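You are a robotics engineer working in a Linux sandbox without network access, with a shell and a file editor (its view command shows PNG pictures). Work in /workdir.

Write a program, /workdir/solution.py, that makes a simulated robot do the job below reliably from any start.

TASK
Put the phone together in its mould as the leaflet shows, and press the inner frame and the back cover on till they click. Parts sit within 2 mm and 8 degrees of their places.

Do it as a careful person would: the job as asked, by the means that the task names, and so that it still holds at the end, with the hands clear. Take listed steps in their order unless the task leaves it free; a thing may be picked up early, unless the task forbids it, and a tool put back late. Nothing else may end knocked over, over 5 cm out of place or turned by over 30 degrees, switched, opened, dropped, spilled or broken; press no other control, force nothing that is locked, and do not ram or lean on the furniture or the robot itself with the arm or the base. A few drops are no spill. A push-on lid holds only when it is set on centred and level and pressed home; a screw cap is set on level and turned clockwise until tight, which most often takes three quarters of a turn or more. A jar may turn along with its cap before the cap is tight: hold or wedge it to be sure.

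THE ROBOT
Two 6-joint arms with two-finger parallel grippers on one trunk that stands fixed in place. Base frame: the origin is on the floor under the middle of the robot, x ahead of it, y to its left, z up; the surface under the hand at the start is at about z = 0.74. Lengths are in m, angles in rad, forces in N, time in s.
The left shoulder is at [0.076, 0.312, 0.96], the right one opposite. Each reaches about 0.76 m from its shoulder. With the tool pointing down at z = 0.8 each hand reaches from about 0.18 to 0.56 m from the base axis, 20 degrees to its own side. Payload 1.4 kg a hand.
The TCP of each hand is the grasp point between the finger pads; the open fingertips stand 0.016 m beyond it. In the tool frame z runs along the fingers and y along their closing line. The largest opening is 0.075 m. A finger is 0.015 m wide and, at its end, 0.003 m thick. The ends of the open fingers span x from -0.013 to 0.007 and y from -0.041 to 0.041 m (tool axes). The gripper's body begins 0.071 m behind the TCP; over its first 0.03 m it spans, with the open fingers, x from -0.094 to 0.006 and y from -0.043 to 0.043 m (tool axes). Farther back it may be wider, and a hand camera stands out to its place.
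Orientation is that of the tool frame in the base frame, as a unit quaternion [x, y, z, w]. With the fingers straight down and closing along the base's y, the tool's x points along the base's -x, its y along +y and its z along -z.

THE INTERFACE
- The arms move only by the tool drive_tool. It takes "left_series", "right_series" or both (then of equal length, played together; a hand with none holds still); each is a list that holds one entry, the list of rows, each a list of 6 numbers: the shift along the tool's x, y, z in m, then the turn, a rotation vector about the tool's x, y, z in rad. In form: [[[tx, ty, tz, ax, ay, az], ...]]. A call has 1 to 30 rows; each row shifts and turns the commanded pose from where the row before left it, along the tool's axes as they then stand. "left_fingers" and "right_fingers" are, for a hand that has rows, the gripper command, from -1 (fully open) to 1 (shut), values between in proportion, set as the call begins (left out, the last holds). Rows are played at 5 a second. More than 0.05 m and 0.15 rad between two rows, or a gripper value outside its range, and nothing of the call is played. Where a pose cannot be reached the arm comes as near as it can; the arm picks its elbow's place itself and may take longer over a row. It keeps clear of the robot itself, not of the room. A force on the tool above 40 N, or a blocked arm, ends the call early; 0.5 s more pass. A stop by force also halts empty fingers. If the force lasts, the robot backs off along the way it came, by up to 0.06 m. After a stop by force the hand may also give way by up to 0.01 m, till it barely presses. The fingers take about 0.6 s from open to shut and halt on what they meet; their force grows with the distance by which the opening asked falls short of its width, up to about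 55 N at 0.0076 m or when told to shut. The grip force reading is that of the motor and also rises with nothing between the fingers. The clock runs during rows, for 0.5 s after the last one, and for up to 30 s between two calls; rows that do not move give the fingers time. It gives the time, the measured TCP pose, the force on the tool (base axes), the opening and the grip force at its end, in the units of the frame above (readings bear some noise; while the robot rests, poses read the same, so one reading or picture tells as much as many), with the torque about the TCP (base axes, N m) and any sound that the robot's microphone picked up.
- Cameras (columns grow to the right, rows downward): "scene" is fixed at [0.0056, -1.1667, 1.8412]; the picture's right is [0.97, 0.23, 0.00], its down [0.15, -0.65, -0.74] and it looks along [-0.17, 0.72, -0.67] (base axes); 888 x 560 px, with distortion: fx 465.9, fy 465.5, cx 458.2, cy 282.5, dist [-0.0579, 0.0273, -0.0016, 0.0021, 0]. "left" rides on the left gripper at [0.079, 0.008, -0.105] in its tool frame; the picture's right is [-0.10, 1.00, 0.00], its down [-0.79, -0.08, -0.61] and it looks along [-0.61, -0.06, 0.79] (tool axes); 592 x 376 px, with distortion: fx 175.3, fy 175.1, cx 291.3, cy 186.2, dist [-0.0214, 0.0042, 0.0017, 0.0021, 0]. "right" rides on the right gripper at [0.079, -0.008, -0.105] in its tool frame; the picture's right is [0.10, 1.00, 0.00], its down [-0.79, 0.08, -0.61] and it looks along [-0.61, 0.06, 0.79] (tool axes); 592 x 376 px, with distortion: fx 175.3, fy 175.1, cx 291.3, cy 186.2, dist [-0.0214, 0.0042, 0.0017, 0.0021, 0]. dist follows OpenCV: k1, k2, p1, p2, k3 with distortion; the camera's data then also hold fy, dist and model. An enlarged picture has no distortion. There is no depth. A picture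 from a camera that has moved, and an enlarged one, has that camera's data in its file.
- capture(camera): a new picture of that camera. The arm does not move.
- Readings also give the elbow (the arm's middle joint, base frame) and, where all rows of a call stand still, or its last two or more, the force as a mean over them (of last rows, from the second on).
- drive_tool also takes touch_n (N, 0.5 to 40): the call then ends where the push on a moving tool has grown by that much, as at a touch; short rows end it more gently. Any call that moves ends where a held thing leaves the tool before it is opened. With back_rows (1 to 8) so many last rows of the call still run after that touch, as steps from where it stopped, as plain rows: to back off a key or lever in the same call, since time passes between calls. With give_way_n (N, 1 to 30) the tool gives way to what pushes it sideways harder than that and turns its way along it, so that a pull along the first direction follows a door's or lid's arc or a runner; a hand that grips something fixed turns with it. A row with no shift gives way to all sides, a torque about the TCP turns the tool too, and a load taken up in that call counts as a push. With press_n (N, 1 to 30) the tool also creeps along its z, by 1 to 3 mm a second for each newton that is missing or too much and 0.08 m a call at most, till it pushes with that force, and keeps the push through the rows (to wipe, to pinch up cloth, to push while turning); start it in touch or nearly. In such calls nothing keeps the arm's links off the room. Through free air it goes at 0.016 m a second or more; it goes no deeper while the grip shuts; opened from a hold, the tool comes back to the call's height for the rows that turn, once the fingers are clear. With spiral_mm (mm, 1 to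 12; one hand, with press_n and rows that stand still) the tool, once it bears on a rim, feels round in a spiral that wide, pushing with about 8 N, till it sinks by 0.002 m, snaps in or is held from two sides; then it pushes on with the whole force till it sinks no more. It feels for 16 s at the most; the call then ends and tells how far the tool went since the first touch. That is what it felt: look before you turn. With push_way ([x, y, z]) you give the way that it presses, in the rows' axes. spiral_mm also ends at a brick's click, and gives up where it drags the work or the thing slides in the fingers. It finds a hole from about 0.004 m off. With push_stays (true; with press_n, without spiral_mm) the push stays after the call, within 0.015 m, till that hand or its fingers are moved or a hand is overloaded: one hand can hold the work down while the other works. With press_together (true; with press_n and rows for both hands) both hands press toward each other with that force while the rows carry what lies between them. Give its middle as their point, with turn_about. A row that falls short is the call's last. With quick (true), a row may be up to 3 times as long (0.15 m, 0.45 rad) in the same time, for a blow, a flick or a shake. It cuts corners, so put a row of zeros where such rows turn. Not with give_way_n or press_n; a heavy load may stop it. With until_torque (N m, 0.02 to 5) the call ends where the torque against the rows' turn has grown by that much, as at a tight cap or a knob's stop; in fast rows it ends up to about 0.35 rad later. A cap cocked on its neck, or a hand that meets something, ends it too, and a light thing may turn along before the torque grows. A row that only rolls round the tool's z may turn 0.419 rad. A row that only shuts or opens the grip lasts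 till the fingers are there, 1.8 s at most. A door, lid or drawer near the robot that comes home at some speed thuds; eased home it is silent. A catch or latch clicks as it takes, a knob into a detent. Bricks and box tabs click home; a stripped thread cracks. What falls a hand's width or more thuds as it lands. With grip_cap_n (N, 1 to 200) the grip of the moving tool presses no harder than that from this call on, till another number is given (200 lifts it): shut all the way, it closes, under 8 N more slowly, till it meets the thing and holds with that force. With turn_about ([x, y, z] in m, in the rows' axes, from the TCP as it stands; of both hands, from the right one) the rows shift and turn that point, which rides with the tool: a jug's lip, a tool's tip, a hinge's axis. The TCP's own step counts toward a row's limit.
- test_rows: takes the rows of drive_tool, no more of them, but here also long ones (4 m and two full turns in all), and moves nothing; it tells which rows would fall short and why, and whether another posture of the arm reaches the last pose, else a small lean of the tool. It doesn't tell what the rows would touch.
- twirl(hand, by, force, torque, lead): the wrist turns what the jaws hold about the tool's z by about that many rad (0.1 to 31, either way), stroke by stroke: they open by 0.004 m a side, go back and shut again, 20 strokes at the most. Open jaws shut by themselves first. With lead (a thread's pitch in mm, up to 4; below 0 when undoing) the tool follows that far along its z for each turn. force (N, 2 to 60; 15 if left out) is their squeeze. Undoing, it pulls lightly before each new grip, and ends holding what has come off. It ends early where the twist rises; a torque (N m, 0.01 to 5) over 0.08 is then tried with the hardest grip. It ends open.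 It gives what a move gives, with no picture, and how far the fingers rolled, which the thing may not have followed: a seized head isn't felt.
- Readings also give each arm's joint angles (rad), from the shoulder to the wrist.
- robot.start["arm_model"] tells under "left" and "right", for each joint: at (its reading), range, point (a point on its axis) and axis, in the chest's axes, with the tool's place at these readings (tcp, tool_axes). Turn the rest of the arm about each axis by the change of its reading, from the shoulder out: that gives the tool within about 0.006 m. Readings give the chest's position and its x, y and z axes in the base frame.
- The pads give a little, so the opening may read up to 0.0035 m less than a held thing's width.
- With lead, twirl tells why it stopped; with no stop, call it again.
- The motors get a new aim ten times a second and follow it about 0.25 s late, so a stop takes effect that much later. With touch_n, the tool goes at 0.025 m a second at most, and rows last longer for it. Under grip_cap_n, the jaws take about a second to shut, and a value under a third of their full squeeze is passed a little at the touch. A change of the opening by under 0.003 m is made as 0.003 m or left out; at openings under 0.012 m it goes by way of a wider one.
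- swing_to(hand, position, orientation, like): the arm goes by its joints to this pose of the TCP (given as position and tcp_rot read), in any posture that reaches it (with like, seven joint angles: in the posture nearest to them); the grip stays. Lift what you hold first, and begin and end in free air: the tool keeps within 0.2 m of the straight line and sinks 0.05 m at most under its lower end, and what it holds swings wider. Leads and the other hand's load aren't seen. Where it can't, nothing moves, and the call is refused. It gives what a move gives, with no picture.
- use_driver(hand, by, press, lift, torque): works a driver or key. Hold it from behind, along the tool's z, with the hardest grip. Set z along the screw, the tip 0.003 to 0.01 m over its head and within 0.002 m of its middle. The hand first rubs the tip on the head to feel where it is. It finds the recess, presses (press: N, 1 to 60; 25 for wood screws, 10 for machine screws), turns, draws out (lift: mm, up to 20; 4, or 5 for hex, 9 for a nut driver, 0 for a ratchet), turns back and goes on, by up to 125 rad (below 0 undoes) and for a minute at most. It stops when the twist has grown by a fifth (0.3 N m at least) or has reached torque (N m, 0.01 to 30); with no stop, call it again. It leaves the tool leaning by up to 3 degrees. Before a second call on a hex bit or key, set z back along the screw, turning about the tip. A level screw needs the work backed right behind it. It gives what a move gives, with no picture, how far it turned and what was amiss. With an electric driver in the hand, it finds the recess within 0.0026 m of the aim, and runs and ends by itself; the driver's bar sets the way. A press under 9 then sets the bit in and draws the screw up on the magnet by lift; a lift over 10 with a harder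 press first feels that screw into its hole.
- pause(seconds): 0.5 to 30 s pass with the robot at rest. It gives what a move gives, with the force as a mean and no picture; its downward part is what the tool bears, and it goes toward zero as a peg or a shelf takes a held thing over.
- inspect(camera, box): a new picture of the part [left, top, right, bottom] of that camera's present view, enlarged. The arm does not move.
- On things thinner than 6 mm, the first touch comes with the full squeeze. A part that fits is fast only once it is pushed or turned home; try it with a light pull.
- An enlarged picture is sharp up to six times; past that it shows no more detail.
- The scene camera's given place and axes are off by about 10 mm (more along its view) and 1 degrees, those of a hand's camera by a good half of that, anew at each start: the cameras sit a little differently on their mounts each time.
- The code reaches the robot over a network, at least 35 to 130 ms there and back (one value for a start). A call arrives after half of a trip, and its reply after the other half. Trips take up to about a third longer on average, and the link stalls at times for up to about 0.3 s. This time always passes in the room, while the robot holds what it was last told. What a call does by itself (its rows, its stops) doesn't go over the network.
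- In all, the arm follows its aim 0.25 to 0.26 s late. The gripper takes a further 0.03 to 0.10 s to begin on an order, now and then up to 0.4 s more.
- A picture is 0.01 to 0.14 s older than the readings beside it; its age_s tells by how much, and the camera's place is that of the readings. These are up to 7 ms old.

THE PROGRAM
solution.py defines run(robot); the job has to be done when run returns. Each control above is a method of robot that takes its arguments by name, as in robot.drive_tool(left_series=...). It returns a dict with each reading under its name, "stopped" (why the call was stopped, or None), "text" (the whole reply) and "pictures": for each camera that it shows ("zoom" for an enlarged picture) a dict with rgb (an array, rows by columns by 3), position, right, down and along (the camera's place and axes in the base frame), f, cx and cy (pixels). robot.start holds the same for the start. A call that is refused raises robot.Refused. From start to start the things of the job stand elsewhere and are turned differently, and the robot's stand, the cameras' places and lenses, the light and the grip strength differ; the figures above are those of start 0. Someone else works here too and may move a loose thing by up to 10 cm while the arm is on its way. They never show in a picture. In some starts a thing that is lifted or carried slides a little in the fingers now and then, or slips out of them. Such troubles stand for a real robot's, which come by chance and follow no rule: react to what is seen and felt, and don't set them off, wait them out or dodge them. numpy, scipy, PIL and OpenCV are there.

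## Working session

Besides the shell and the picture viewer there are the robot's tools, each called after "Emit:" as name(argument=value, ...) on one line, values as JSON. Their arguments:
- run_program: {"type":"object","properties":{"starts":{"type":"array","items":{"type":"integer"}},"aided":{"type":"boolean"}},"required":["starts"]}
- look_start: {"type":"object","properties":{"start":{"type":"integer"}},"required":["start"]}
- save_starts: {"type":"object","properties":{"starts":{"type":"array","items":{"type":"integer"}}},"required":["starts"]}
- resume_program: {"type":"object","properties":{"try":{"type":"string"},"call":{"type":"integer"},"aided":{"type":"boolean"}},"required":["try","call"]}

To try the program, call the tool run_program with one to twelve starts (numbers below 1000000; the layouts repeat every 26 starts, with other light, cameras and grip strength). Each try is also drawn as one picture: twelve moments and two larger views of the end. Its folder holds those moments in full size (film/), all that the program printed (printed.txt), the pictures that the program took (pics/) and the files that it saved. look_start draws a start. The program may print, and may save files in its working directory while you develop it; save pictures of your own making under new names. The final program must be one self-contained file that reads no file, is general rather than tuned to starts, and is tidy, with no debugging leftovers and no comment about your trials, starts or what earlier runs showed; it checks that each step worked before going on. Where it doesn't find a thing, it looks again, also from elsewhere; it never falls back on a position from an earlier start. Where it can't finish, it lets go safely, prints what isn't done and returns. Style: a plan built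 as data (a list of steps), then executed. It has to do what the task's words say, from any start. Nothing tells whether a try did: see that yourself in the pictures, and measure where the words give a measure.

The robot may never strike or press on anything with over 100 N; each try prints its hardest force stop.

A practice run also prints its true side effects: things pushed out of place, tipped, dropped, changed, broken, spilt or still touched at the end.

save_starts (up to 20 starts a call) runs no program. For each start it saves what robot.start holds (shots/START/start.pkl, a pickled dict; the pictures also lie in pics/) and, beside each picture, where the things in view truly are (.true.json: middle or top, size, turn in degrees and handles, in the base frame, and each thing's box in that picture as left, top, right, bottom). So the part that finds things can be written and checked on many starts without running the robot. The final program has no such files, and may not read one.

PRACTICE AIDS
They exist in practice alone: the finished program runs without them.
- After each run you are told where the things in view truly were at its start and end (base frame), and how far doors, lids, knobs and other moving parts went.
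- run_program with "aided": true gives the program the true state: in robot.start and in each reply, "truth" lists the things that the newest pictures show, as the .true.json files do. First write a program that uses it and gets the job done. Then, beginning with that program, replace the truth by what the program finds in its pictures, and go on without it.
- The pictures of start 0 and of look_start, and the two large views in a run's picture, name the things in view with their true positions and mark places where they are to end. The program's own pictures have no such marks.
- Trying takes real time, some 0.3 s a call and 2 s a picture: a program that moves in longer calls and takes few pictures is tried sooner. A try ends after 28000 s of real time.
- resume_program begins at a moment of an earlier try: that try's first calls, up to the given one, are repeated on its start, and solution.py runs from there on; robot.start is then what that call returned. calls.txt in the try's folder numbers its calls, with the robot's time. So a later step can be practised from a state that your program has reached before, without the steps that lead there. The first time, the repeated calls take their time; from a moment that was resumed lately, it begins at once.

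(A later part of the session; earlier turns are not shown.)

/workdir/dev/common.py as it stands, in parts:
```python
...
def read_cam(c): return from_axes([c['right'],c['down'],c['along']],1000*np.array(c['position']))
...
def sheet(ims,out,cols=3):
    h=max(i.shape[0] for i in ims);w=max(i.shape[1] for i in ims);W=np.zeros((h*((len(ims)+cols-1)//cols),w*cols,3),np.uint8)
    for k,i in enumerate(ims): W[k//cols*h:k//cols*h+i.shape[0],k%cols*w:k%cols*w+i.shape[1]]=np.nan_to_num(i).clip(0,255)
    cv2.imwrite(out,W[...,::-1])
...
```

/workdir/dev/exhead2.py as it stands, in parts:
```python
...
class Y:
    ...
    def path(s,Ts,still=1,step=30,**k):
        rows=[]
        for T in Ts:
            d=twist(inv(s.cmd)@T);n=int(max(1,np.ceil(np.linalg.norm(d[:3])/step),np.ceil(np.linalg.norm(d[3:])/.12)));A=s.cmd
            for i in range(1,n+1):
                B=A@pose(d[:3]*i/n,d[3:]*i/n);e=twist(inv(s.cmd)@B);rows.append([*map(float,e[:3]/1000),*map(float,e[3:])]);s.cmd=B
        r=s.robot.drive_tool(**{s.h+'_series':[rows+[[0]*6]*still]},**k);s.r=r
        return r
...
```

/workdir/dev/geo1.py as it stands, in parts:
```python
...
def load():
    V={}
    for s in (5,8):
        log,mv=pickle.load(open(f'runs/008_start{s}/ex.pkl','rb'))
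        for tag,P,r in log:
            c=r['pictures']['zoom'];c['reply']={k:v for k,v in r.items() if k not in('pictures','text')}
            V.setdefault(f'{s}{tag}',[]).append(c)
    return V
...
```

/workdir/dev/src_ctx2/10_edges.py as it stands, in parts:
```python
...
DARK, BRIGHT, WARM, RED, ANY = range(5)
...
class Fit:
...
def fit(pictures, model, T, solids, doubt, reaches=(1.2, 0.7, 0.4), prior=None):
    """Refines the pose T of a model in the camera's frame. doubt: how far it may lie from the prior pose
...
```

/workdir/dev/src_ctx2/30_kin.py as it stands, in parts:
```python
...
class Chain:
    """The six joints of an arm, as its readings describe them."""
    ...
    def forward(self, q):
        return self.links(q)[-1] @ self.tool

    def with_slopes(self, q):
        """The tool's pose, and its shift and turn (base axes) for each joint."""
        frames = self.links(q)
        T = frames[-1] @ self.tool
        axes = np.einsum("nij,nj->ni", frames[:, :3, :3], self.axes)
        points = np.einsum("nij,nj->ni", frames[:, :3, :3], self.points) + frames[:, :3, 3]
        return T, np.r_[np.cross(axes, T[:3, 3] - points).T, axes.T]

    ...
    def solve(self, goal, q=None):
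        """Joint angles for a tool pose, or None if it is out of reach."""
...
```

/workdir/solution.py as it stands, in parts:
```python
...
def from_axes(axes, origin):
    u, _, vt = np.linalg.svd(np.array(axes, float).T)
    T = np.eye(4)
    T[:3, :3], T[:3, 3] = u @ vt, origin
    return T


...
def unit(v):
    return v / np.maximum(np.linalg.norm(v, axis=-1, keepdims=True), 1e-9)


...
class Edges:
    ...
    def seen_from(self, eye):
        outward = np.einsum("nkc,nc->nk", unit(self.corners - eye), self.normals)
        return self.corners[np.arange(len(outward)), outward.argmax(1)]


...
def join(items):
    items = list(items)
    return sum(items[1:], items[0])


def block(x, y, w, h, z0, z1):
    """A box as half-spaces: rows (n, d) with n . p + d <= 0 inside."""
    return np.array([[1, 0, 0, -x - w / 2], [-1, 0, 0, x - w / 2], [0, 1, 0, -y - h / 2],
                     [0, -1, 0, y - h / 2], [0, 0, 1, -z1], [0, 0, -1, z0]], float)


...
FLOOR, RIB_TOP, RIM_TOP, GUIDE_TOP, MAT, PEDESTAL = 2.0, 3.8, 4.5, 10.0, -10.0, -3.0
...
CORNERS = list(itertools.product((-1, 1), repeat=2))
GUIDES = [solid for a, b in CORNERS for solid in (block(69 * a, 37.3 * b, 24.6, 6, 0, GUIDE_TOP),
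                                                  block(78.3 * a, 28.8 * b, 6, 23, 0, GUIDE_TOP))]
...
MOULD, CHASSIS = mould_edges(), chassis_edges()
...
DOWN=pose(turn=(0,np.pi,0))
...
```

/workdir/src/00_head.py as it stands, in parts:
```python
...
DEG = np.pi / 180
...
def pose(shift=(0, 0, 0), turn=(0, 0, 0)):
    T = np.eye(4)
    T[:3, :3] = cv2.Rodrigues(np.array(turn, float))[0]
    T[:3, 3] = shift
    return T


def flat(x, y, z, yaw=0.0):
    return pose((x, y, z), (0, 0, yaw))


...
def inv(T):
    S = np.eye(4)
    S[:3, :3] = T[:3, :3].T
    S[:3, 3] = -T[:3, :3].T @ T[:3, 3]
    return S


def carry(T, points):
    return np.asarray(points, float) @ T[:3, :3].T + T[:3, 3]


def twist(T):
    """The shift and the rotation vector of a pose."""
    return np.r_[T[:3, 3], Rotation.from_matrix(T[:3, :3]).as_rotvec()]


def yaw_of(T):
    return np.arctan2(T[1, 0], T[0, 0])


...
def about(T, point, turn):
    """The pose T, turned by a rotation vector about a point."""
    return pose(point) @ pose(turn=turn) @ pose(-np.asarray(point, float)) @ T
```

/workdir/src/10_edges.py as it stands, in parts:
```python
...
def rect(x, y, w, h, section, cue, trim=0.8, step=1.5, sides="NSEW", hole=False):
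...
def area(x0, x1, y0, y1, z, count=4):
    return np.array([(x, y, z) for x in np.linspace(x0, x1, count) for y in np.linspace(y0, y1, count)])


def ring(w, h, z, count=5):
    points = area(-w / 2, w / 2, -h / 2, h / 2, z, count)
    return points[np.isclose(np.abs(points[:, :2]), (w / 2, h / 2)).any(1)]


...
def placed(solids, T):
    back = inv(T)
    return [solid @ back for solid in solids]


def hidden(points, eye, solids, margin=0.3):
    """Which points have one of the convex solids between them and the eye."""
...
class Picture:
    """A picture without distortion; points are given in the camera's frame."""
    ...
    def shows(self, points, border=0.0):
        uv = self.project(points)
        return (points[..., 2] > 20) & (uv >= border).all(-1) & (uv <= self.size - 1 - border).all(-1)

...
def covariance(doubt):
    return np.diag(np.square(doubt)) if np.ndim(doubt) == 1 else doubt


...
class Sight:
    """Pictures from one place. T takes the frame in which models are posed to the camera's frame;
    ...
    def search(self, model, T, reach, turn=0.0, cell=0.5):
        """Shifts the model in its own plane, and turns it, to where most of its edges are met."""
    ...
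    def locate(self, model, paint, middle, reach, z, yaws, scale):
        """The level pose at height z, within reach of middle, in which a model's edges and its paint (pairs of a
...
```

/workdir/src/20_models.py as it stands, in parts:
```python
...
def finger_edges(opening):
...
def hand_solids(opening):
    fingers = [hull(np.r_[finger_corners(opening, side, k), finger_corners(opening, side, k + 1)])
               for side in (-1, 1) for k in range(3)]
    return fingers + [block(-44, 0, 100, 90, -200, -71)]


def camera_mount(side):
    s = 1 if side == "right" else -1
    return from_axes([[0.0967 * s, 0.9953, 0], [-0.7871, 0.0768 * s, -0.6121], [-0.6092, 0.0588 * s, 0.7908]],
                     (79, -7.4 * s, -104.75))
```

```bash
cd /workdir && python3 dev/reach.py 2>&1 | tr '\n' ';' | sed 's/mould/\nmould/g; s/;  */; /g' | cut -c1-420; python3 - <<'E'
import sys;sys.path.insert(0,'/workdir/dev')
from common import *
ims=[]
for s in (3,4,6,9,14,15,18,20,23):
    im=cv2.imread(f'shots/{s}/pics/000_scene.png')[...,::-1].copy();im=cv2.resize(im,None,fx=.7,fy=.7,interpolation=cv2.INTER_AREA);cv2.putText(im,str(s),(5,25),0,.9,(255,255,0),2);ims.append(im)
sheet(ims,'pics/a.png',3)
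E
```

```text
mould 0.393 -0.065 -90; logic L0:25 L90:40 R0:-5 R90:0 R180:0; chg L0:0 L90:0 R90:0 R180:0; big L0:35 R0:0 R90:0 R180:0; small R0:0 R90:0 R180:0; ear L0:35 R0:0 R90:0 R180:0; selfie L0:40 R0:0 R90:0 R180:0; mot L0:0 L90:0 R90:5 R180:5; spk L0:0 L90:0 R90:5 R180:10; bat L0:25 L90:25 R0:-25 R90:5 R180:0; frame L0:0 R180:30; cover R0:-20 R180:0;
mould 0.393 -0.015 -90; logic L0:15 L90:15 R0:-25 R90:0 R180:0; chg L0:0 L90:0 L180:-30 R90:5 R180:5; big L0:20 L90:25 R0:-10 R90:0 R180:0; small L0:35 R0:-20 R90:0 R180:0; ear L0:25 L90:40 R0:-15 R90:0 R180:0; selfie L0:30 R0:-15 R90:0 R180:0; mot L0:0 L90:0 L180:-35 R90:15 R180:15; spk L0:0 L90:0 R90:25 R180:20; bat L0:15 L90:15 R90:10 R180:10; frame L0:0 R180:40; cover R180:0;
mould 0.443 -0.065 -90; logic L0:35 R0:0 R90:0 R180:0; chg L0:5 L90:5 R90:5 R180:5; big R0:0 R90:0 R180:0; small R0:0 R90:0 R180:0; ear L0:40 R0:0 R90:0 R180:0; selfie R0:0 R90:0 R180:0; mot L0:0 L90:0 R90:15 R180:15; spk L0:0 L90:0 R90:15 R180:15; bat L90:35 R0:-15 R90:15 R180:20; frame L0:15; cover R0:-10 R180:0;
mould 0.443 -0.015 -90; logic L0:25 L90:25 R0:-15 R90:0 R180:0; chg L0:0 L90:0 L180:-15 R90:15 R180:15; big L0:30 L90:35 R0:-5 R90:0 R180:0; small R0:-10 R90:0 R180:0; ear L0:30 R0:-10 R90:0 R180:0; selfie L0:35 R0:-5 R90:0 R180:0; mot L0:0 L90:0 L180:-20 R90:25 R180:25; spk L0:0 L90:0 L180:-25 R90:35 R180:25; bat L0:35 L90:25 R90:20 R180:30; frame L0:5; cover R180:0;
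mould 0.443 0.035 -90; logic L0:10 L90:10 R90:0 R180:0; chg L0:0 L90:0 L180:0 R90:30 R180:25; big L0:20 L90:20 R0:-25 R90:0 R180:0; small L0:35 L90:40 R90:5 R180:0; ear L0:20 L90:25 R0:-35 R90:0 R180:0; selfie L0:25 L90:30 R0:-30 R90:0 R180:0; mot L0:0 L90:0 L180:0 R180:35; spk L0:0 L90:0 L180:-5 R180:40; bat L0:25 L90:20 L180:-20 R90:30 R180:40; frame L0:0 L180:-25; cover R180:5;
mould 0.443 0.085 -90; logic L0:0 L90:0 R90:5 R180:5; chg L0:0 L90:0 L180:0 R180:35; big L0:10 L90:10 R90:10 R180:5; small L0:25 L90:25 R90:10 R180:10; ear L0:10 L90:5 R90:0 R180:0; selfie L0:15 L90:15 R90:0 R180:0; mot L0:0 L90:0 L180:0; spk L0:0 L90:0 L180:0; bat L0:15 L90:15 L180:0 R90:40; frame L0:0 L180:-5; cover R180:20;
mould 0.443 0.135 -90; logic L0:0 L90:0 R90:15 R180:15; chg L0:0 L90:0 L180:0; big L0:0 L90:0 R90:20 R180:20; small L0:15 L90:15 R90:20 R180:20; ear L0:0 L90:0 R90:10 R180:10; selfie L0:5 L90:5 R90:10 R180:10; mot L0:0 L90:0 L180:0; spk L0:0 L90:0 L180:0; bat L0:5 L90:10 L180:0; frame L0:0 L180:0; cover L0:35 L180:-35 R180:30;
mould 0.493 -0.015 -90; logic L0:30 L90:35 R0:-5 R90:0 R180:0; chg L0:5 L90:10 L180:-10 R90:25 R180:25; big R0:0 R90:5 R180:0; small R0:0 R90:10 R180:5; ear L0:40 R0:0 R90:0 R180:0; selfie R0:0 R90:0 R180:0; mot L0:0 L90:5 L180:-10 R90:35 R180:40; spk L0:0 L90:0 L180:-15 R180:35; bat L90:35 R90:30; frame ; cover ;
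mould 0.493 0.035 -90; logic L0:20 L90:20 R0:-35 R90:5 R180:5; chg L0:0 L90:5 L180:0 R90:40 R180:35; big L0:35 L90:30 R0:-15 R90:10 R180:10; small R0:-25 R90:15 R180:15; ear L0:30 L90:35 R0:-20 R90:0 R180:0; selfie L0:35 L90:40 R0:-15 R90:5 R180:0; mot L0:0 L90:0 L180:0; spk L0:0 L90:0 L180:0; bat L90:30 R90:40; frame ; cover ;
mould 0.493 0.085 -90; logic L0:10 L90:10 R90:15 R180:15; chg L0:0 L90:0 L180:0; big L0:25 L90:20 R90:20 R180:20; small L0:35 L90:35 R90:20 R180:25; ear L0:15 L90:20 R90:10 R180:10; selfie L0:25 L90:25 R90:15 R180:15; mot L0:0 L90:0 L180:0; spk L0:0 L90:0 L180:0; bat L90:25; frame ; cover ;
mould 0.493 0.135 -90; logic L0:0 L90:0 R90:25 R180:25; chg L0:0 L90:0 L180:0; big L0:15 L90:15 R90:30 R180:30; small L0:25 L90:25 R90:30 R180:35; ear L0:5 L90:5 R90:20 R180:20; selfie L0:15 L90:15 R90:20 R180:25; mot L0:0 L90:0 L180:0; spk L0:0 L90:0 L180:0; bat L90:20; frame ; cover ;
mould 0.43 0.338 -45; logic L0:0 L90:0; chg L0:0 L90:0 L180:0; big L0:0 L90:0; small L0:10 L90:10; ear L0:0 L90:0; selfie L0:5 L90:0; mot L0:0 L90:0 L180:-5; spk L0:0 L90:0 L180:-10; bat L0:0 L90:0 L180:-25; frame L0:0 L180:-30; cover L0:20;
```

View /workdir/pics/a.png

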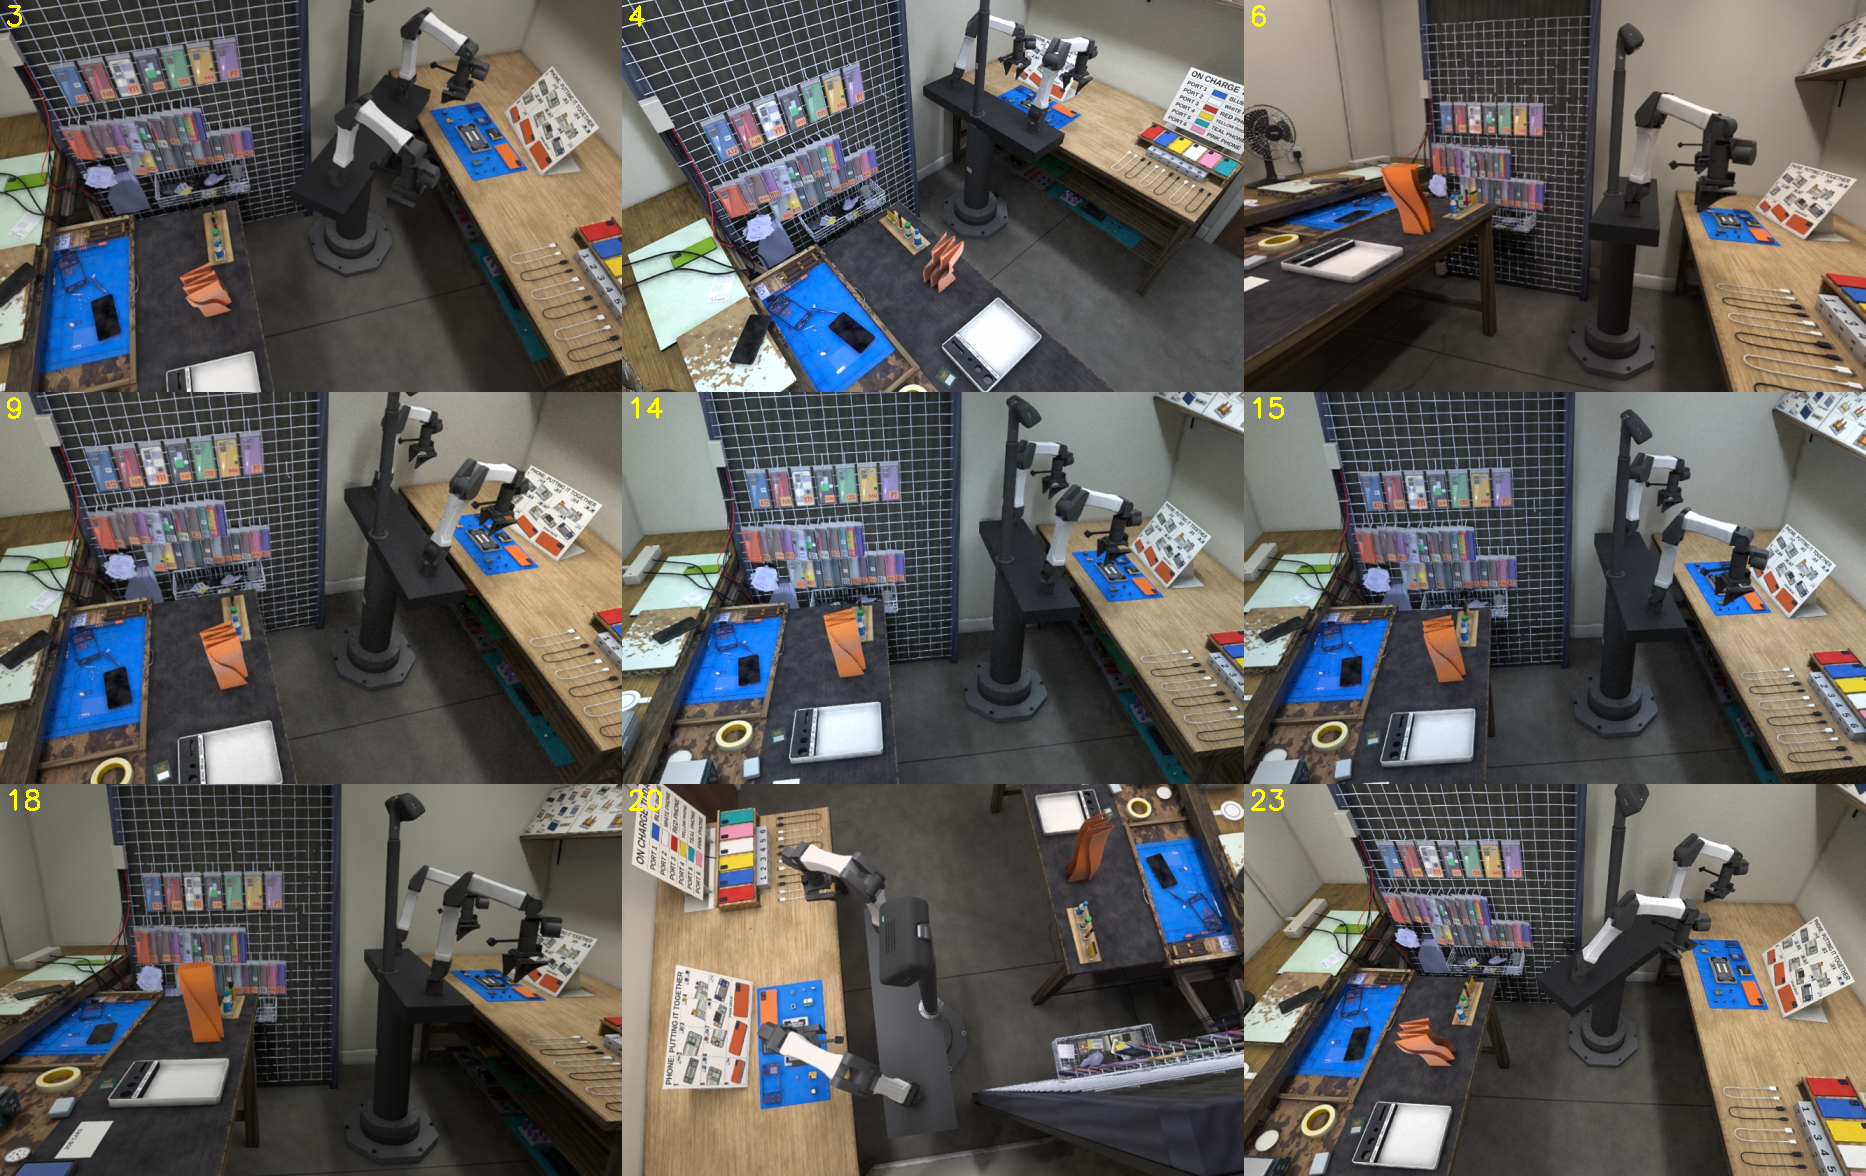

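```bash
cd /workdir && cat >> src/30_kin.py <<'E'

class Errors:
    """A Kalman filter for the way in which an arm's true pose in the work frame differs from its readings.
    Its state: the joints' offsets, their sag under the arm's weight, their play, and the work frame's place."""
    OFFSET, SAG, SLOP, WORK = slice(0, 6), slice(6, 12), slice(12, 18), slice(18, 22)

    def __init__(self, chain, work):
        self.chain, self.work, self.last = chain, work, None
        self.x = np.zeros(22)
        self.x[self.SLOP] = np.array([0.15, 0, 0, 0.05, 0.09, 0.05]) * DEG
        self.P = covariance(np.r_[[1.2 * DEG] * 5, 4 * DEG, [0.8 * DEG] * 6, np.array([5, 1, 1, 5, 3, 5]) * DEG / 100,
                                  12, 12, 3, 1.5 * DEG])

    def frame(self, x=None):
        return self.work @ flat(*(self.x if x is None else x)[self.WORK])

    def offsets(self, q, x):
        return x[self.OFFSET] + x[self.SAG] * self.chain.with_slopes(q)[1][2] / 400

    def slop(self, lag, x=None):
        return (self.x if x is None else x)[self.SLOP] * np.tanh(lag / (0.2 * DEG))

    def tool(self, q, lag=0.0, x=None):
        x = self.x if x is None else x
        return inv(self.frame(x)) @ self.chain.forward(q + self.offsets(q, x) + self.slop(lag, x))

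    def posture(self, T, near=None):
        """The joint readings at which the tool truly has the pose T, or None."""
        true = self.chain.solve(self.frame() @ T, None if near is None else near + self.offsets(near, self.x))
        if true is None:
            return None
        return true - self.offsets(true - self.offsets(true, self.x), self.x)

    def expect(self, q, lag):
        """Lets the doubt grow with the way since the last sighting. Returns the tool's pose, and the covariance of
        the work frame's pose as seen from it."""
        way = np.zeros(6) if self.last is None else np.abs(q - self.last)
        self.P[self.OFFSET, self.OFFSET] += covariance(0.04 * DEG + 0.2 * DEG * np.sqrt(way + 0.2 * way.max()))
        self.last, T = q, self.tool(q, lag)
        self.H = np.array([twist(T @ inv(self.tool(q, lag, self.x + e))) for e in 1e-5 * np.eye(22)]).T / 1e-5
        return T, self.H @ self.P @ self.H.T

    def learn(self, q, lag, T, doubt):
        """Takes in a sighting of the tool at T, to which the expected doubt has shrunk."""
        before = self.H @ self.P @ self.H.T
        gain = self.P @ self.H.T @ np.linalg.inv(before)
        for _ in range(4):
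            self.x = self.x + gain @ twist(self.tool(q, lag) @ inv(T))
        self.P = self.P - gain @ (before - doubt) @ gain.T

E
cat > src/40_arm.py <<'E'

# ---------------------------------------------------------------- one arm with its camera

class Trouble(Exception):
    """A step has not gone as it should; the text tells how."""


class Arm:
    """Moves by joint angles. Each joint sticks till its aim leads it by some slack, which is learnt on the way."""
    STIFFNESS = np.array([80, 80, 80, 10, 10, 10]) * 1000.0    # N mm / rad
    SLIP = np.array([0.18, 0.22, 0.22, 0.15, 0.15, 0.15]) * DEG
    SUBSETS = np.array(list(itertools.product((False, True), repeat=6)))[1:]

    def __init__(self, robot, side, work):
        self.robot, self.side = robot, side
        self.chain = Chain(robot.start, side)
        self.errors = Errors(self.chain, work)
        self.mount, self.lens = camera_mount(side), robot.start["pictures"][side]
        self.slack = np.outer((-1, 1), (0.35, 0.9, 0.6, 0.6, 0.45, 0.4)) * DEG
        self.read(robot.start)
        self.aim, self.sounds, self.sighted = self.q, [], False

    # -- readings

    def read(self, reply):
        T = pose(1000 * np.array(reply[self.side + "_position"]))
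        T[:3, :3] = Rotation.from_quat(reply[self.side + "_tcp_rot"]).as_matrix()
        angles = np.array(reply[self.side + "_joint angles"])[Chain.JOINTS]
        solved = self.chain.solve(T, angles)
        self.q = angles if solved is None else solved
        self.opening = 1000 * reply[self.side + "_grip_width"]
        self.reply = reply

    @property
    def at(self):
        """The joint readings without their play."""
        return self.q + self.errors.slop(self.q - self.aim)

    @property
    def tool(self):
        return self.errors.tool(self.at)

    @property
    def tip(self):
        return carry(self.tool, (0, 0, TIP))

    def room(self, T):
        return self.chain.room(self.errors.posture(T))

    # -- moving

    def drive(self, aims, **options):
        """Plays aims for the joints, one a row."""
        rows, last = [], self.chain.forward(self.aim)
        for aim in aims:
            target = self.chain.forward(aim)
            step = twist(inv(last) @ target)
            count = int(max(np.linalg.norm(step[:3]) / 45, np.linalg.norm(step[3:]) / 0.14)) + 1
            for part in [pose(*(step * k / count).reshape(2, 3)) for k in range(count)]:
                after = last @ pose(*(step * (len(rows) + 1 - len(rows)) / count).reshape(2, 3))
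            stations = [last @ pose(*(step * k / count).reshape(2, 3)) for k in range(count + 1)]
            rows += [(twist(inv(a) @ b) / (1000, 1000, 1000, 1, 1, 1)).tolist() for a, b in zip(stations, stations[1:])]
            last = target
        for first in range(0, len(rows), 30):
            self.read(self.robot.drive_tool(**{self.side + "_series": [rows[first:first + 30]]}, **options))
            self.sounds += [self.reply["sound"]] if self.reply.get("sound") else []
            if self.reply["stopped"]:
                reason = self.reply["stopped"]
                self.take_aim(self.q)
                raise Trouble(f"the {self.side} arm was stopped: {reason}")
        self.aim = aims[-1]

    def take_aim(self, aim):
        """Sets the aim afresh, where rows only add to it."""
        T = self.chain.forward(aim)
        self.read(self.robot.swing_to(hand=self.side, position=(T[:3, 3] / 1000).tolist(),
                                      orientation=Rotation.from_matrix(T[:3, :3]).as_quat().tolist(),
                                      like=np.insert(aim, 2, 0).tolist()))
        self.aim = aim

    def follow(self, postures, extra=0.0, **options):
        """Leads the joints through postures and leaves them in the middle of their slack."""
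        start = here = self.at
        lead, ways, aims = self.aim - start, np.zeros(6), []
        for q in postures:
            ways = np.where(np.abs(q - here) > 1e-5, np.sign(q - here), ways)
            lead = np.where(ways, self.slack[(ways > 0).astype(int), range(6)] + ways * extra, lead)
            aims.append(q + lead)
            here = q
        rest = np.where(ways, here + self.slack.mean(0), self.aim)
        self.drive(aims + aims[-1:] + [rest], **options)
        slid = (self.at - start) * ways > 0.1 * DEG
        for j in np.flatnonzero(slid & (np.sign(here - start) == ways)):
            side = int(ways[j] > 0)
            self.slack[side, j] += 0.5 * np.clip(aims[-1][j] - self.at[j] - self.slack[side, j], -DEG / 2, DEG / 2)
        return slid

    def path(self, start, goal, step):
        """Postures from one to another, with the tool's height changing evenly."""
        ends = [self.chain.forward(q) for q in (start, goal)]
        change = twist(inv(ends[0]) @ ends[1])
        count = int(max(np.linalg.norm(change[:3]) / step, np.abs(goal - start).max() / 0.11)) + 1
        postures = []
        for share in np.arange(1, count) / count:
            q = start + share * (goal - start)
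            T = self.chain.forward(q)
            T[2, 3] = ends[0][2, 3] + share * (ends[1][2, 3] - ends[0][2, 3])
            level = self.chain.solve(T, q)
            postures.append(q if level is None else level)
        return postures + [goal]

    def go(self, *poses, step=25.0, **options):
        """Moves the tool through poses in the work frame."""
        postures = [self.at]
        for T in poses:
            goal = self.errors.posture(T)
            if self.chain.room(goal) < -0.1:
                raise Trouble(f"the {self.side} arm cannot reach {T[:3, 3].round()}")
            postures += self.path(postures[-1], goal, step)
        last = postures[-1] - postures[-2]
        ease = [postures[-1] - share * last for share in (0.4, 0.12)] if step > 8 else []
        self.follow(postures[1:-1] + ease + postures[-1:], **options)

    def miss(self, goal, held):
        """The shift and turn, in the axes of goal, that bring a frame that rides with the tool onto goal."""
        return -twist(inv(goal) @ self.tool @ held)

    def settle(self, goal, held, tolerance, tries=14):
        """Nudges as few joints as will do till a frame that rides with the tool lies within tolerance of goal."""
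        extra = np.zeros(6)
        for _ in range(tries):
            miss = self.miss(goal, held) / tolerance
            if np.abs(miss).max() <= 1:
                return True
            at = self.at
            slopes = np.array([twist(inv(goal) @ self.errors.tool(at + e) @ held) for e in 1e-4 * np.eye(6)]).T
            slopes = (slopes / np.array(tolerance)[:, None] + miss[:, None]) / 1e-4
            options = []
            for joints in self.SUBSETS:
                turns = np.zeros(6)
                turns[joints] = np.linalg.lstsq(slopes[:, joints], miss, rcond=None)[0]
                left = np.abs(miss - slopes @ turns)
                scatter = ((slopes * self.SLIP * joints) ** 2).sum(1)
                options.append((np.log(left ** 2 + scatter + 1).sum() + 20 * (left - 0.7).clip(0).sum(), turns))
            turns = min(options, key=lambda option: option[0])[1]
            count = int(np.abs(turns).max() / DEG) + 1
            slid = self.follow([at + turns * (k + 1) / count for k in range(count)], extra)
            extra = np.where(slid, 0, extra + 0.1 * DEG * (turns != 0))
        return np.abs(self.miss(goal, held) / tolerance).max() <= 1

    def fingers(self, opening):
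        self.drive([self.aim], **{self.side + "_fingers": 1 - 2 * opening / WIDEST})

    # -- looking

    def picture(self, points, margin=4):
        """An enlarged picture of points in the camera's frame, as far as they are in view."""
        height, width = self.lens["rgb"].shape[:2]
        size = np.array([width, height])
        uv = (self.lens["cx"], self.lens["cy"]) + self.lens["f"] * points[:, :2] / points[:, 2:].clip(1)
        low, high = (uv.min(0) - margin).clip(0, size), (uv.max(0) + margin).clip(0, size)
        half = size / 2 * np.clip(((high - low) / size).max(), 1 / 6, 1)
        middle = ((low + high) / 2).clip(half, size - half)
        box = np.rint(np.r_[middle - half, middle + half]).astype(int).tolist()
        return Picture(self.robot.inspect(camera=self.side, box=box)["pictures"]["zoom"])

    def in_view(self, points):
        """Which points in the camera's frame the picture shows."""
        height, width = self.lens["rgb"].shape[:2]
        within = np.abs(points[:, :2]) * self.lens["f"] < points[:, 2:] * (width / 2, height / 2)
        return within.all(1) & ~hidden(points, np.zeros(3), self.solids)

    @property
    def solids(self):
        return placed(hand_solids(self.opening), inv(self.mount))

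    def calibrate(self):
        """Finds how the camera sits from where it sees the fingers."""
        found = Fit(inv(camera_mount(self.side)), doubt=covariance([5, 5, 5, 0.008, 0.008, 0.008]))
        for opening in (WIDEST, 36):
            self.fingers(opening)
            model, prior = finger_edges(self.opening), found
            sight = Sight([self.picture(carry(prior.T, model.corners[:, 0]), 20 if opening > 50 else 4)], np.eye(4), [])
            if opening > 50:
                starts = [sight.search(model, pose((0, 0, depth)) @ prior.T, 13, cell=1) for depth in range(-12, 13, 4)]
                found = max((sight.fit(model, T, prior.doubt, (2.5, 1.5, 0.8, 0.5), prior.T) for T in starts),
                            key=lambda f: f.count)
            else:
                found = sight.fit(model, prior.T, prior.doubt, (0.8, 0.5, 0.4))
            if found.share < 0.6:
                return False
        self.mount = inv(found.T)
        return True

E
python3 - <<'E'
s=open('/workdir/src/40_arm.py').read()
s=s.replace('''            for part in [pose(*(step * k / count).reshape(2, 3)) for k in range(count)]:
                after = last @ pose(*(step * (len(rows) + 1 - len(rows)) / count).reshape(2, 3))
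''','')
open('/workdir/src/40_arm.py','w').write(s)
E
cat > dev/l2.py <<'E'
from common import *
import json
MATM=rect(0,0,480,270,[(0,0)],ANY,10,20);paint=[(BLUE,ring(440,230,0,7)),(BLUE,ring(360,160,0,5))]
for s in range(26):
    st=pickle.load(open(f'shots/{s}/start.pkl','rb'));tr=[t for f in glob.glob(f'shots/{s}/pics/*.true.json') for t in json.load(open(f))['things'] if 'mat' in t['name']][0]
    t0=time.time();out=[]
    for c in('scene','left','right'):
        S=Sight([Picture(st['pictures'][c])],inv(read_cam(st['pictures'][c])),placed(hand_solids(75),inv(camera_mount(c))) if c!='scene' else [])
        f=S.locate(MATM,paint,np.array([450.,0]),420,743,np.arange(-np.pi,0,3*DEG),.08)
        out.append('%s %.2f (%4.0f %4.0f %3.0f)'%(c,f.share,*(f.T[:2,3]-1000*np.array(tr['centre'][:2])),yaw_of(f.T)/DEG-tr['yaw']))
    print(s,'%.1fs'%(time.time()-t0),*out)
E
python3 dev/l2.py; grep -m3 -i "sound\|heard" -r runs/*/calls.txt | head; python3 -c "
import pickle
log,mv=pickle.load(open('/workdir/runs/008_start5/ex.pkl','rb'))
print(type(mv),len(mv));print(str(mv[0])[:1500])"
```

```text
0 0.3s scene 0.50 ( -13  -10   3) left 0.42 ( -13    2   3) right 0.58 (  12  -10  -3)
1 0.3s scene 0.47 ( -26  -60  -0) left 0.45 ( -63  -10  -3) right 0.57 (  12   15  -3)
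2 0.3s scene 0.58 ( -13   40  -0) left 0.57 (  -0  -35  -3) right 0.48 (  24   40  -3)
3 0.3s scene 0.63 ( -19  -14  -0) left 0.49 (  -6   -2  -3) right 0.29 ( 168   -2 -93)
4 0.3s scene 0.49 (  50  -48  -3) left 0.46 ( -13   15  -0) right 0.64 ( -26    2   3)
5 0.5s scene 0.46 (  24   28  -0) left 0.42 (  -0    2   3) right 0.63 ( -13  -10   6)
6 0.5s scene 0.47 (  -0    2  -3) left 0.47 ( -38  -10  -3) right 0.35 ( -38  -72  -3)
7 0.4s scene 0.52 (  -0  -10  -3) left 0.47 (  -0  -10   3) right 0.47 (  37  -35  -6)
8 0.3s scene 0.47 (  -0  -60  -0) left 0.33 (  12    2  -3) right 0.65 ( -26    2   3)
9 0.3s scene 0.48 (  24  -10  -3) left 0.41 (  -0  -10  -0) right 0.51 (  -0    2   3)
10 0.3s scene 0.47 ( -26  -22  -0) left 0.41 ( -63   15  30) right 0.50 (  12   15  -3)
11 0.3s scene 0.45 (  -0  -60  -0) left 0.47 (  -0  -35  -9) right 0.49 (  12  -10   3)
12 0.3s scene 0.59 (  31  -52  -0) left 0.45 ( -19  -14  -0) right 0.27 ( 194   10 -93)
13 0.5s scene 0.57 ( -26   28   3) left 0.45 (  -0   15   3) right 0.58 (  12   40  -6)
14 0.5s scene 0.60 (  24  -10  -0) left 0.47 ( -50  -10  -3) right 0.55 (  -0   15   3)
<class 'list'> 45
('left', array([0.27 , 0.35 , 0.966]), array([-0.0019999 ,  0.999949  ,  0.00699964, -0.00699964]), {'stopped': None, 'time_s': 1.4, 'left_position': [0.2728, 0.3526, 0.9651], 'left_tcp_rot': [-0.002, 1.0, 0.007, -0.005], 'left_force': [3.4, 1.3, 1.4], 'left_moment': [0.01, -0.01, -0.04], 'left_grip_width': 0.075, 'left_gripper_force': 0.1, 'left_joint angles': [-0.194, -0.028, 0.0, 1.915, 1.264, 1.587, -0.19], 'left_elbow': [0.0718, 0.3022, 1.2241], 'right_position': [0.3467, -0.1901, 0.9658], 'right_tcp_rot': [0.0, 1.0, 0.008, 0.004], 'right_force': [0.2, 0.7, -0.1], 'right_moment': [-0.03, 0.01, -0.02], 'right_grip_width': 0.075, 'right_gripper_force':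 0.0, 'right_joint angles': [0.316, 0.281, 0.0, 1.559, 1.288, 1.559, 0.314], 'right_elbow': [0.1487, -0.271, 1.214], "left joints allow a turn about the tool's z of": [1.92, -2.443], 'chest position': [0.0001, -0.0001, 0.9601], 'chest axes': [[1.0, 0.0, 0.0], [0.0, 1.0, 0.0], [0.0, 0.0, 1.0]]})Traceback (most recent call last):
  File "/workdir/dev/l2.py", line 5, in <module>
    st=pickle.load(open(f'shots/{s}/start.pkl','rb'));tr=[t for f in glob.glob(f'shots/{s}/pics/*.true.json') for t in json.load(open(f))['things'] if 'mat' in t['name']][0]
                                                         ~~~~~~~~~~~~~~~~~~~~~~~~~~~~~~~~~~~~~~~~~~~~~~~~~~~~~~~~~~~~~~~~~~~~~~~~~~~~~~~~~~~~~~~~~~~~~~~~~~~~~~~~~~~~~~~~~^^^
IndexError: list index out of range
```

```bash
cd /workdir && cat > src/50_bench.py <<'E'

# ---------------------------------------------------------------- the bench as the cameras see it

def raised(T, height):
    return pose((0, 0, height)) @ T


def narrowing(reach, least=0.4):
    """The reaches for a fit that begins with this one."""
    return [*np.geomspace(max(reach, 0.8), least, int(np.log(max(reach, 0.8) / least) / 0.45) + 2), least]


class Bench:
    """Keeps track of the arms and the parts in the work frame."""
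    TRANSIT = 30.0    # the height at which the fingertips pass over everything on the mat

    def __init__(self, robot):
        self.robot = robot
        self.mats = self.find_mats()
        self.arms = [Arm(robot, side, self.mats[0]) for side in ("right", "left")]
        self.active = None
        self.where = {}
        self.held, self.in_hand = None, None    # the part in the active hand and its pose in the tool's frame

    # -- the mould

    def find_mats(self):
        """Rough work frames from the blue mat in the first pictures, the likeliest first."""
        outline = rect(0, 0, 480, 270, [(0, 0)], ANY, 10, 20)
        paint = [(BLUE, ring(440, 230, 0, 7)), (BLUE, ring(360, 160, 0, 5))]
        found = []
        for name, data in self.robot.start["pictures"].items():
            eye = from_axes([data["right"], data["down"], data["along"]], 1000 * np.array(data["position"]))
            solids = [] if name == "scene" else placed(hand_solids(WIDEST), inv(camera_mount(name)))
            found.append(Sight([Picture(data)], inv(eye), solids).locate(
                outline, paint, np.array([450.0, 0]), 420, 740 - TABLE + MAT, np.arange(-np.pi, 0, 3 * DEG), 0.08))
        return [raised(f.T, -MAT) for f in sorted(found, key=lambda f: -f.share)]

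    def acquire(self, arm):
        """Finds the mould with this arm's camera, and how that camera sits."""
        known = [other.errors.frame() for other in self.arms if other.sighted]
        paint = [(METAL, ring(172, 92, 0)), (BLUE, ring(205, 122, MAT))]
        calibrated = False
        for shift in ((0, 0, 0), (70, -40, 0), (-70, -40, 0), (0, 60, 0)):
            for frame in known + self.mats:
                arm.errors = Errors(arm.chain, frame)
                arm.go(self.viewpoint(arm, shift, 150))
                calibrated = calibrated or arm.calibrate()
                arm.fingers(WIDEST)
                eye = inv(arm.tool @ arm.mount)
                sight = Sight([arm.picture(carry(eye, area(-200, 200, -130, 130, 0)))], eye, arm.solids)
                rough = sight.locate(PLATE, paint, np.zeros(2), 150, 0, np.arange(-np.pi / 2, np.pi / 2, 2 * DEG), 0.3).T
                fits = [self.fit_mould(sight, T, covariance([20, 20, 10, 0.04, 0.04, 0.1]), 7, T)
                        for T in (rough, rough @ flat(0, 0, 0, np.pi))]
                best = max(fits, key=lambda f: f.count)
                note("acquire", arm.side, calibrated, twist(inv(camera_mount(arm.side)) @ arm.mount), [(f.share, f.count) for f in fits], twist(best.T))
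                if calibrated and best.share > 0.5 and best.count > 150:
                    T = frame @ best.T
                    arm.errors = Errors(arm.chain, flat(*T[:2, 3], frame[2, 3], yaw_of(T)))
                    arm.errors.expect(arm.q, arm.q - arm.aim)
                    arm.errors.learn(arm.q, arm.q - arm.aim, inv(arm.mount @ eye @ best.T), best.doubt)
                    arm.sighted = True
                    return
        raise Trouble("the mould was not found")

    def obstacles(self, without=None):
        return [solid for part, T in self.where.items() if part is not without for solid in placed([part.solid], T)]

    def unhidden(self, model, T, eye, without=None):
        """What of a model at T neither the guides nor the parts hide from the eye."""
        points = carry(T, model.seen_from(carry(inv(T), eye)))
        return model[~hidden(points, eye, [block(*box) for box in GUIDES], -0.3)
                     & ~hidden(points, eye, self.obstacles(without), 0.7)]

    def fit_mould(self, sight, T, doubt, reach, prior):
        eye = inv(sight.T @ T)[:3, 3]
        mould, chassis = (self.unhidden(model, np.eye(4), eye) for model in (MOULD, CHASSIS))
        if reach > 0.8:
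            T = sight.fit(mould, T, doubt, narrowing(reach, 0.8), prior).T
        return sight.fit(mould + chassis, T, doubt, (0.7, 0.5, 0.4), prior)

    def look(self, *details):
        """Takes the active hand's bearings from the mould. details: sets of points to be seen enlarged.
        Returns a sight for models that are posed in the work frame."""
        arm = self.active
        tool, doubt = arm.errors.expect(arm.q, arm.q - arm.aim)
        eye, solids = inv(tool @ arm.mount), arm.solids
        if self.held:
            margin = np.array([0, 0, 0, 0.8])
            solids = solids + placed([self.held.solid - margin], inv(arm.mount) @ self.in_hand)
        spread = np.sqrt(np.diag(doubt))
        reach = 3 * spread[:3].max()
        points = carry(eye, MOULD.corners[:, 0])
        points = points[arm.in_view(points)]
        if len(points) < 25:
            raise Trouble("the mould is out of view")
        pictures = [arm.picture(points, 4 + reach)] + [arm.picture(carry(eye, d), 4 + reach) for d in details]
        sight = Sight(pictures, eye, solids)
        found = self.fit_mould(sight, np.eye(4), doubt, min(reach, 2.5), np.eye(4))
        if reach > 2.5 or found.share < 0.6:
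            reach = max(reach, 6)
            T = sight.search(MOULD, np.eye(4), reach, max(3 * spread[5], 2 * DEG), reach / 7)
            found = max(found, self.fit_mould(sight, T, doubt, reach / 5 + 1.5, np.eye(4)), key=lambda f: f.count)
        note_look(self, sight, found, spread)
        if found.share < 0.4 or found.count < 30:
            raise Trouble("the mould was not made out")
        arm.errors.learn(arm.q, arm.q - arm.aim, inv(found.T) @ tool, found.doubt)
        return Sight(pictures, eye @ found.T, arm.solids)

    # -- getting about

    def use(self, arm):
        if arm is not self.active:
            self.park()
            self.active = arm
        if not arm.sighted:
            self.acquire(arm)
        return arm

    def parking(self, arm):
        return arm.chain.solve(pose((250, np.sign(arm.chain.points[0, 1]) * 440, 970)) @ DOWN)

    def park(self):
        arm, self.active = self.active, None
        if arm:
            if arm.sighted:
                self.rise(arm, 70)
            arm.follow(arm.path(arm.at, self.parking(arm), 40))

    def rise(self, arm, height):
        """Straight up, till the fingertips are at least at this height."""
        if arm.tip[2] < height - 3:
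            arm.go(arm.within_reach(raised(arm.tool, height - arm.tip[2])), step=7 if arm.tip[2] < 15 else 25)

    def travel(self, goal, height=TRANSIT):
        """Up, across and down to a tool pose."""
        arm = self.active
        tip = carry(goal, (0, 0, TIP))
        if np.linalg.norm(tip[:2] - arm.tip[:2]) > 12 or np.linalg.norm(twist(inv(goal) @ arm.tool)[3:]) > 0.2:
            self.rise(arm, height)
            arm.go(arm.within_reach(raised(goal, max(height - tip[2], 0))))
            if tip[2] >= height - 3:
                return
        arm.go(goal, step=7)

    def viewpoint(self, arm, point, height):
        """A tool pose with the fingertips at about this height from which the camera has a clear view of a point."""
        axis = carry(inv(arm.errors.frame()), arm.chain.points[0])[:2]
        out = np.array(point[:2]) - axis
        distance = np.clip(np.linalg.norm(out) + 0.3 * (height + 121) - 79, 200, 420)
        tilt = max(np.arctan2(np.linalg.norm(out) - distance + 79, height + 121) - 17 * DEG, 0)
        above = flat(*(axis + unit(out) * distance), height + TIP, np.arctan2(out[1], out[0]))
        return arm.within_reach(above @ pose(turn=(0, -0.8 * tilt, 0)) @ DOWN)

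    def nearest_arm(self, point):
        frame = next((arm.errors.frame() for arm in self.arms if arm.sighted), self.mats[0])
        return min(self.arms, key=lambda arm: np.linalg.norm((carry(frame, point) - arm.chain.points[0])[:2]))

    # -- the parts

    def survey(self, x, y):
        """A sight of the bench round a point, with that point."""
        arm = self.use(self.nearest_arm((x, y, 0)))
        arm.fingers(WIDEST)
        self.travel(self.viewpoint(arm, (x, y), 150))
        quarters = [area(x, x + 115 * a, y, y + 125 * b, PEDESTAL, 2) for a, b in CORNERS]
        return self.look(*quarters), np.array([x, y], float)

    def candidates(self, part, surveys, yaws=None):
        """Where the part may lie, the likeliest first."""
        model, found = part.edges, []
        scale = np.clip(30 / model.radius, 0.5, 1.8)
        step = 1.5 / scale / model.radius
        yaws = np.arange(-yaws, yaws + step / 2, step) if part.symmetry else [0.0]
        paint = part.paint + [(BLUE, ring(part.size[0] + 7, part.size[1] + 7, 0))]
        for sight, middle in surveys:
            for corner in CORNERS:
                found.append(sight.locate(model, paint, middle + 60 * np.array(corner), 62, PEDESTAL, yaws, scale))
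        return sorted(found, key=lambda f: -f.share)

    def box(self, part, T, margin=0.0):
        w, h = np.array(part.size[:2]) / 2 + margin
        return carry(T, np.r_[area(-w, w, -h, h, 0, 2), area(-w, w, -h, h, part.size[2], 2)])

    def measure(self, sight, part, T, reach, doubt, model=None):
        """Fits a part that lies within reach of T."""
        model = self.unhidden(part.edges if model is None else model, T, inv(sight.T)[:3, 3], part)
        if len(model.cues) < 12:
            return Fit(T)
        doubt = np.array(doubt) * (1, 1, 1, 1, 1, 1 if part.symmetry else 1e-3)
        start = sight.search(model, T, reach, 2 * doubt[5], max(reach / 10, 0.3)) if reach > 1 else T
        found = sight.fit(model, start, doubt, narrowing(max(reach / 6, min(reach, 1))), T)
        note_part(self, sight, part, model, found)
        return found

E
python3 - <<'E'
s=open('/workdir/src/40_arm.py').read()
s=s.replace('''    # -- moving
''','''    def within_reach(self, T):
        """The pose T, leaning outward about the fingertips as far as it takes to be in reach."""
        tip = carry(T, (0, 0, TIP))
        out = tip - carry(inv(self.errors.frame()), self.chain.points[0])
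        axis = unit(np.cross(out, (0, 0, 1)))
        leaning = (about(T, tip, axis * tilt) for tilt in np.arange(0, 40, 1.5) * DEG)
        return next((S for S in leaning if self.room(S) > 0), T)

    # -- moving
''')
open('/workdir/src/40_arm.py','w').write(s)
s=open('/workdir/src/30_kin.py').read()
s=s.replace("12, 12, 3, 1.5 * DEG])","20, 20, 3, 5 * DEG])")
open('/workdir/src/30_kin.py','w').write(s)
E
cat > src/90_dev.py <<'E'

import pickle, time, traceback
np.set_printoptions(precision=2, suppress=True, linewidth=220)
D6 = np.array([1, 1, 1, 1 / DEG, 1 / DEG, 1 / DEG])
LOG, LOOKS = [], []


def note(*words):
    def show(w):
        if isinstance(w, (float, np.floating)):
            return "%.2f" % w
        if isinstance(w, np.ndarray) and w.shape == (6,):
            return "[" + " ".join("%.2f" % v for v in w * D6) + "]"
        if isinstance(w, (list, tuple)):
            return "(" + " ".join(show(v) for v in w) + ")"
        return str(w)
    LOG.append(" ".join(show(w) for w in words))
    with open("log.txt", "a") as f:
        f.write(LOG[-1] + "\n")


def pack(sight):
    return dict(T=sight.T, solids=sight.solids, pictures=[
        dict(f=p.f, cx=p.centre[0], cy=p.centre[1], png=cv2.imencode(".png", p.rgb.astype(np.uint8))[1]) for p in sight.pictures])


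def note_look(bench, sight, found, spread):
    arm = bench.active
    tool = inv(found.T) @ inv(arm.mount @ sight.T)
    tip = carry(tool, (0, 0, TIP))
    surprise = tip - carry(inv(arm.mount @ sight.T), (0, 0, TIP))
    LOOKS.append(dict(pack(sight), found=vars(found), tool=tool, mount=arm.mount, side=arm.side, opening=arm.opening, q=arm.q, aim=arm.aim,
                      held=bench.held and bench.held.name, in_hand=bench.in_hand, where={p.name: T for p, T in bench.where.items()}, parts=[]))
    note(f"  look{len(LOOKS) - 1} {arm.side[0]} t={arm.reply['time_s']:.0f}", found.share, found.count, "tip", tip.round(2), "surprise", surprise.round(2), "sd", spread[:3].round(1))


def note_part(bench, sight, part, model, found):
    LOOKS[-1]["parts"].append(dict(name=part.name, model=vars(model), found=vars(found), eye=sight.T))


def save_looks():
    pickle.dump(LOOKS, open("looks.pkl", "wb"))

E
cat > src/60_job.py <<'E'

# ---------------------------------------------------------------- the job

def run(robot):
    try:
        bench = Bench(robot)
        for arm in bench.arms:
            arm.take_aim(arm.q)
            arm.follow(arm.path(arm.at, bench.parking(arm), 40))
        surveys = [bench.survey(x, 20) for x in (0, -140, 140)]
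        for part in INNER_PARTS + [FRAME, COVER]:
            found = bench.candidates(part, surveys, 12 * DEG)
            note(part.name, [(f.share, *f.T[:2, 3], yaw_of(f.T) / DEG) for f in found[:3]])
            bench.where[part] = found[0].T
        for part, yaw in ((INNER_PARTS[0], np.pi / 2), (INNER_PARTS[2], np.pi), (INNER_PARTS[5], np.pi)):
            arm = bench.use(bench.arms[0])
            axis = 0 if yaw == np.pi / 2 else 1
            width = part.size[axis]
            low = 2.0 if part.size[2] > 3.9 else 1.6
            G = flat(0, 0, low, yaw)
            grip = G @ pose((0, 0, TIP)) @ DOWN
            tips = inv(grip) @ G
            arm.fingers(width + 10)
            bench.travel(raised(bench.where[part] @ grip, 20))
            note("PICK", part.name)
            for k, (height, tol) in enumerate(((None, None), (7, 1.2), (0, 0.45), (0, 0.45), (0, 0.45))):
                if height is not None:
                    goal = raised(bench.where[part] @ G, height)
                    tolerance = np.array([1.0, 1.0, tol, 1 * DEG, 2 * DEG, 1.5 * DEG])
                    if k > 2 and np.abs(arm.miss(goal, tips) / tolerance).max() < 1.2:
                        break
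                    if k < 3:
                        arm.go(goal @ inv(tips), step=4)
                    note("  went", arm.miss(goal, tips))
                    t = arm.reply["time_s"]
                    ok = arm.settle(goal, tips, tolerance)
                    note("  settled", ok, arm.reply["time_s"] - t, arm.miss(goal, tips), (arm.slack / DEG).round(2).tolist())
                sight = bench.look(bench.box(part, bench.where[part], 3))
                found = bench.measure(sight, part, bench.where[part], 6 if k == 0 else 1.5, [3, 3, 0.3, 0.005, 0.005, 0.05])
                note("  part", found.share, found.count, twist(found.T))
                bench.where[part] = flat(*found.T[:2, 3], PEDESTAL, yaw_of(found.T))
            note("  before closing", twist(inv(bench.where[part] @ G) @ arm.tool @ tips))
            arm.fingers(0)
            note("  width", arm.opening, arm.reply[arm.side + "_gripper_force"])
            sight = bench.look(bench.box(part, bench.where[part], 3))
            found = bench.measure(sight, part, bench.where[part], 2.5, [2, 2, 0.3, 0.02, 0.02, 0.05])
            note("  gripped", found.share, found.count, twist(found.T), twist(inv(found.T @ G) @ arm.tool @ tips))
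            bench.held, bench.in_hand = part, inv(arm.tool) @ found.T
            del bench.where[part]

            def check(model=None):
                sight = bench.look(bench.box(part, arm.tool @ bench.in_hand, 3))
                found = bench.measure(sight, part, arm.tool @ bench.in_hand, 1.5, [1, 1, 0.05, 0.005, 0.005, 0.02], model)
                note("  held", found.share, found.count, "moved", twist(inv(arm.tool @ bench.in_hand) @ found.T), "to seat", twist(inv(part.seat) @ found.T), arm.opening)
                return found
            bench.rise(arm, 20)
            check()
            bench.travel(raised(part.seat, 16) @ inv(bench.in_hand))
            check()
            goal = raised(part.seat, 4.5)
            tolerance = np.array([0.35, 0.35, 1.3, 1.5 * DEG, 1.5 * DEG, 1 * DEG])
            arm.go(goal @ inv(bench.in_hand), step=4)
            for k in range(4):
                note("  went", arm.miss(goal, bench.in_hand))
                t = arm.reply["time_s"]
                ok = arm.settle(goal, bench.in_hand, tolerance)
                note("  settled", ok, arm.reply["time_s"] - t, arm.miss(goal, bench.in_hand), (arm.slack / DEG).round(2).tolist())
                check()
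                if np.abs(arm.miss(goal, bench.in_hand) / tolerance).max() < 1.3:
                    break
            arm.go(raised(arm.tool, -8), step=1.5)
            found = check()
            arm.fingers(width + 5)
            bench.held = None
            bench.where[part] = found.T
            for k in range(2):
                sight = bench.look(bench.box(part, part.seat, 3))
                found = bench.measure(sight, part, part.seat, 3, [2, 2, 0.1, 0.01, 0.01, 0.05])
                note("  released", found.share, found.count, twist(inv(part.seat) @ found.T))
                bench.where[part] = found.T
                bench.rise(arm, 25)
        bench.park()
    except Exception:
        note(traceback.format_exc())
    finally:
        save_looks()
        print(LOG[-1][-300:])

E
cat src/*.py > solution.py && python3 -c "import solution"
```

```text
(no output)
```

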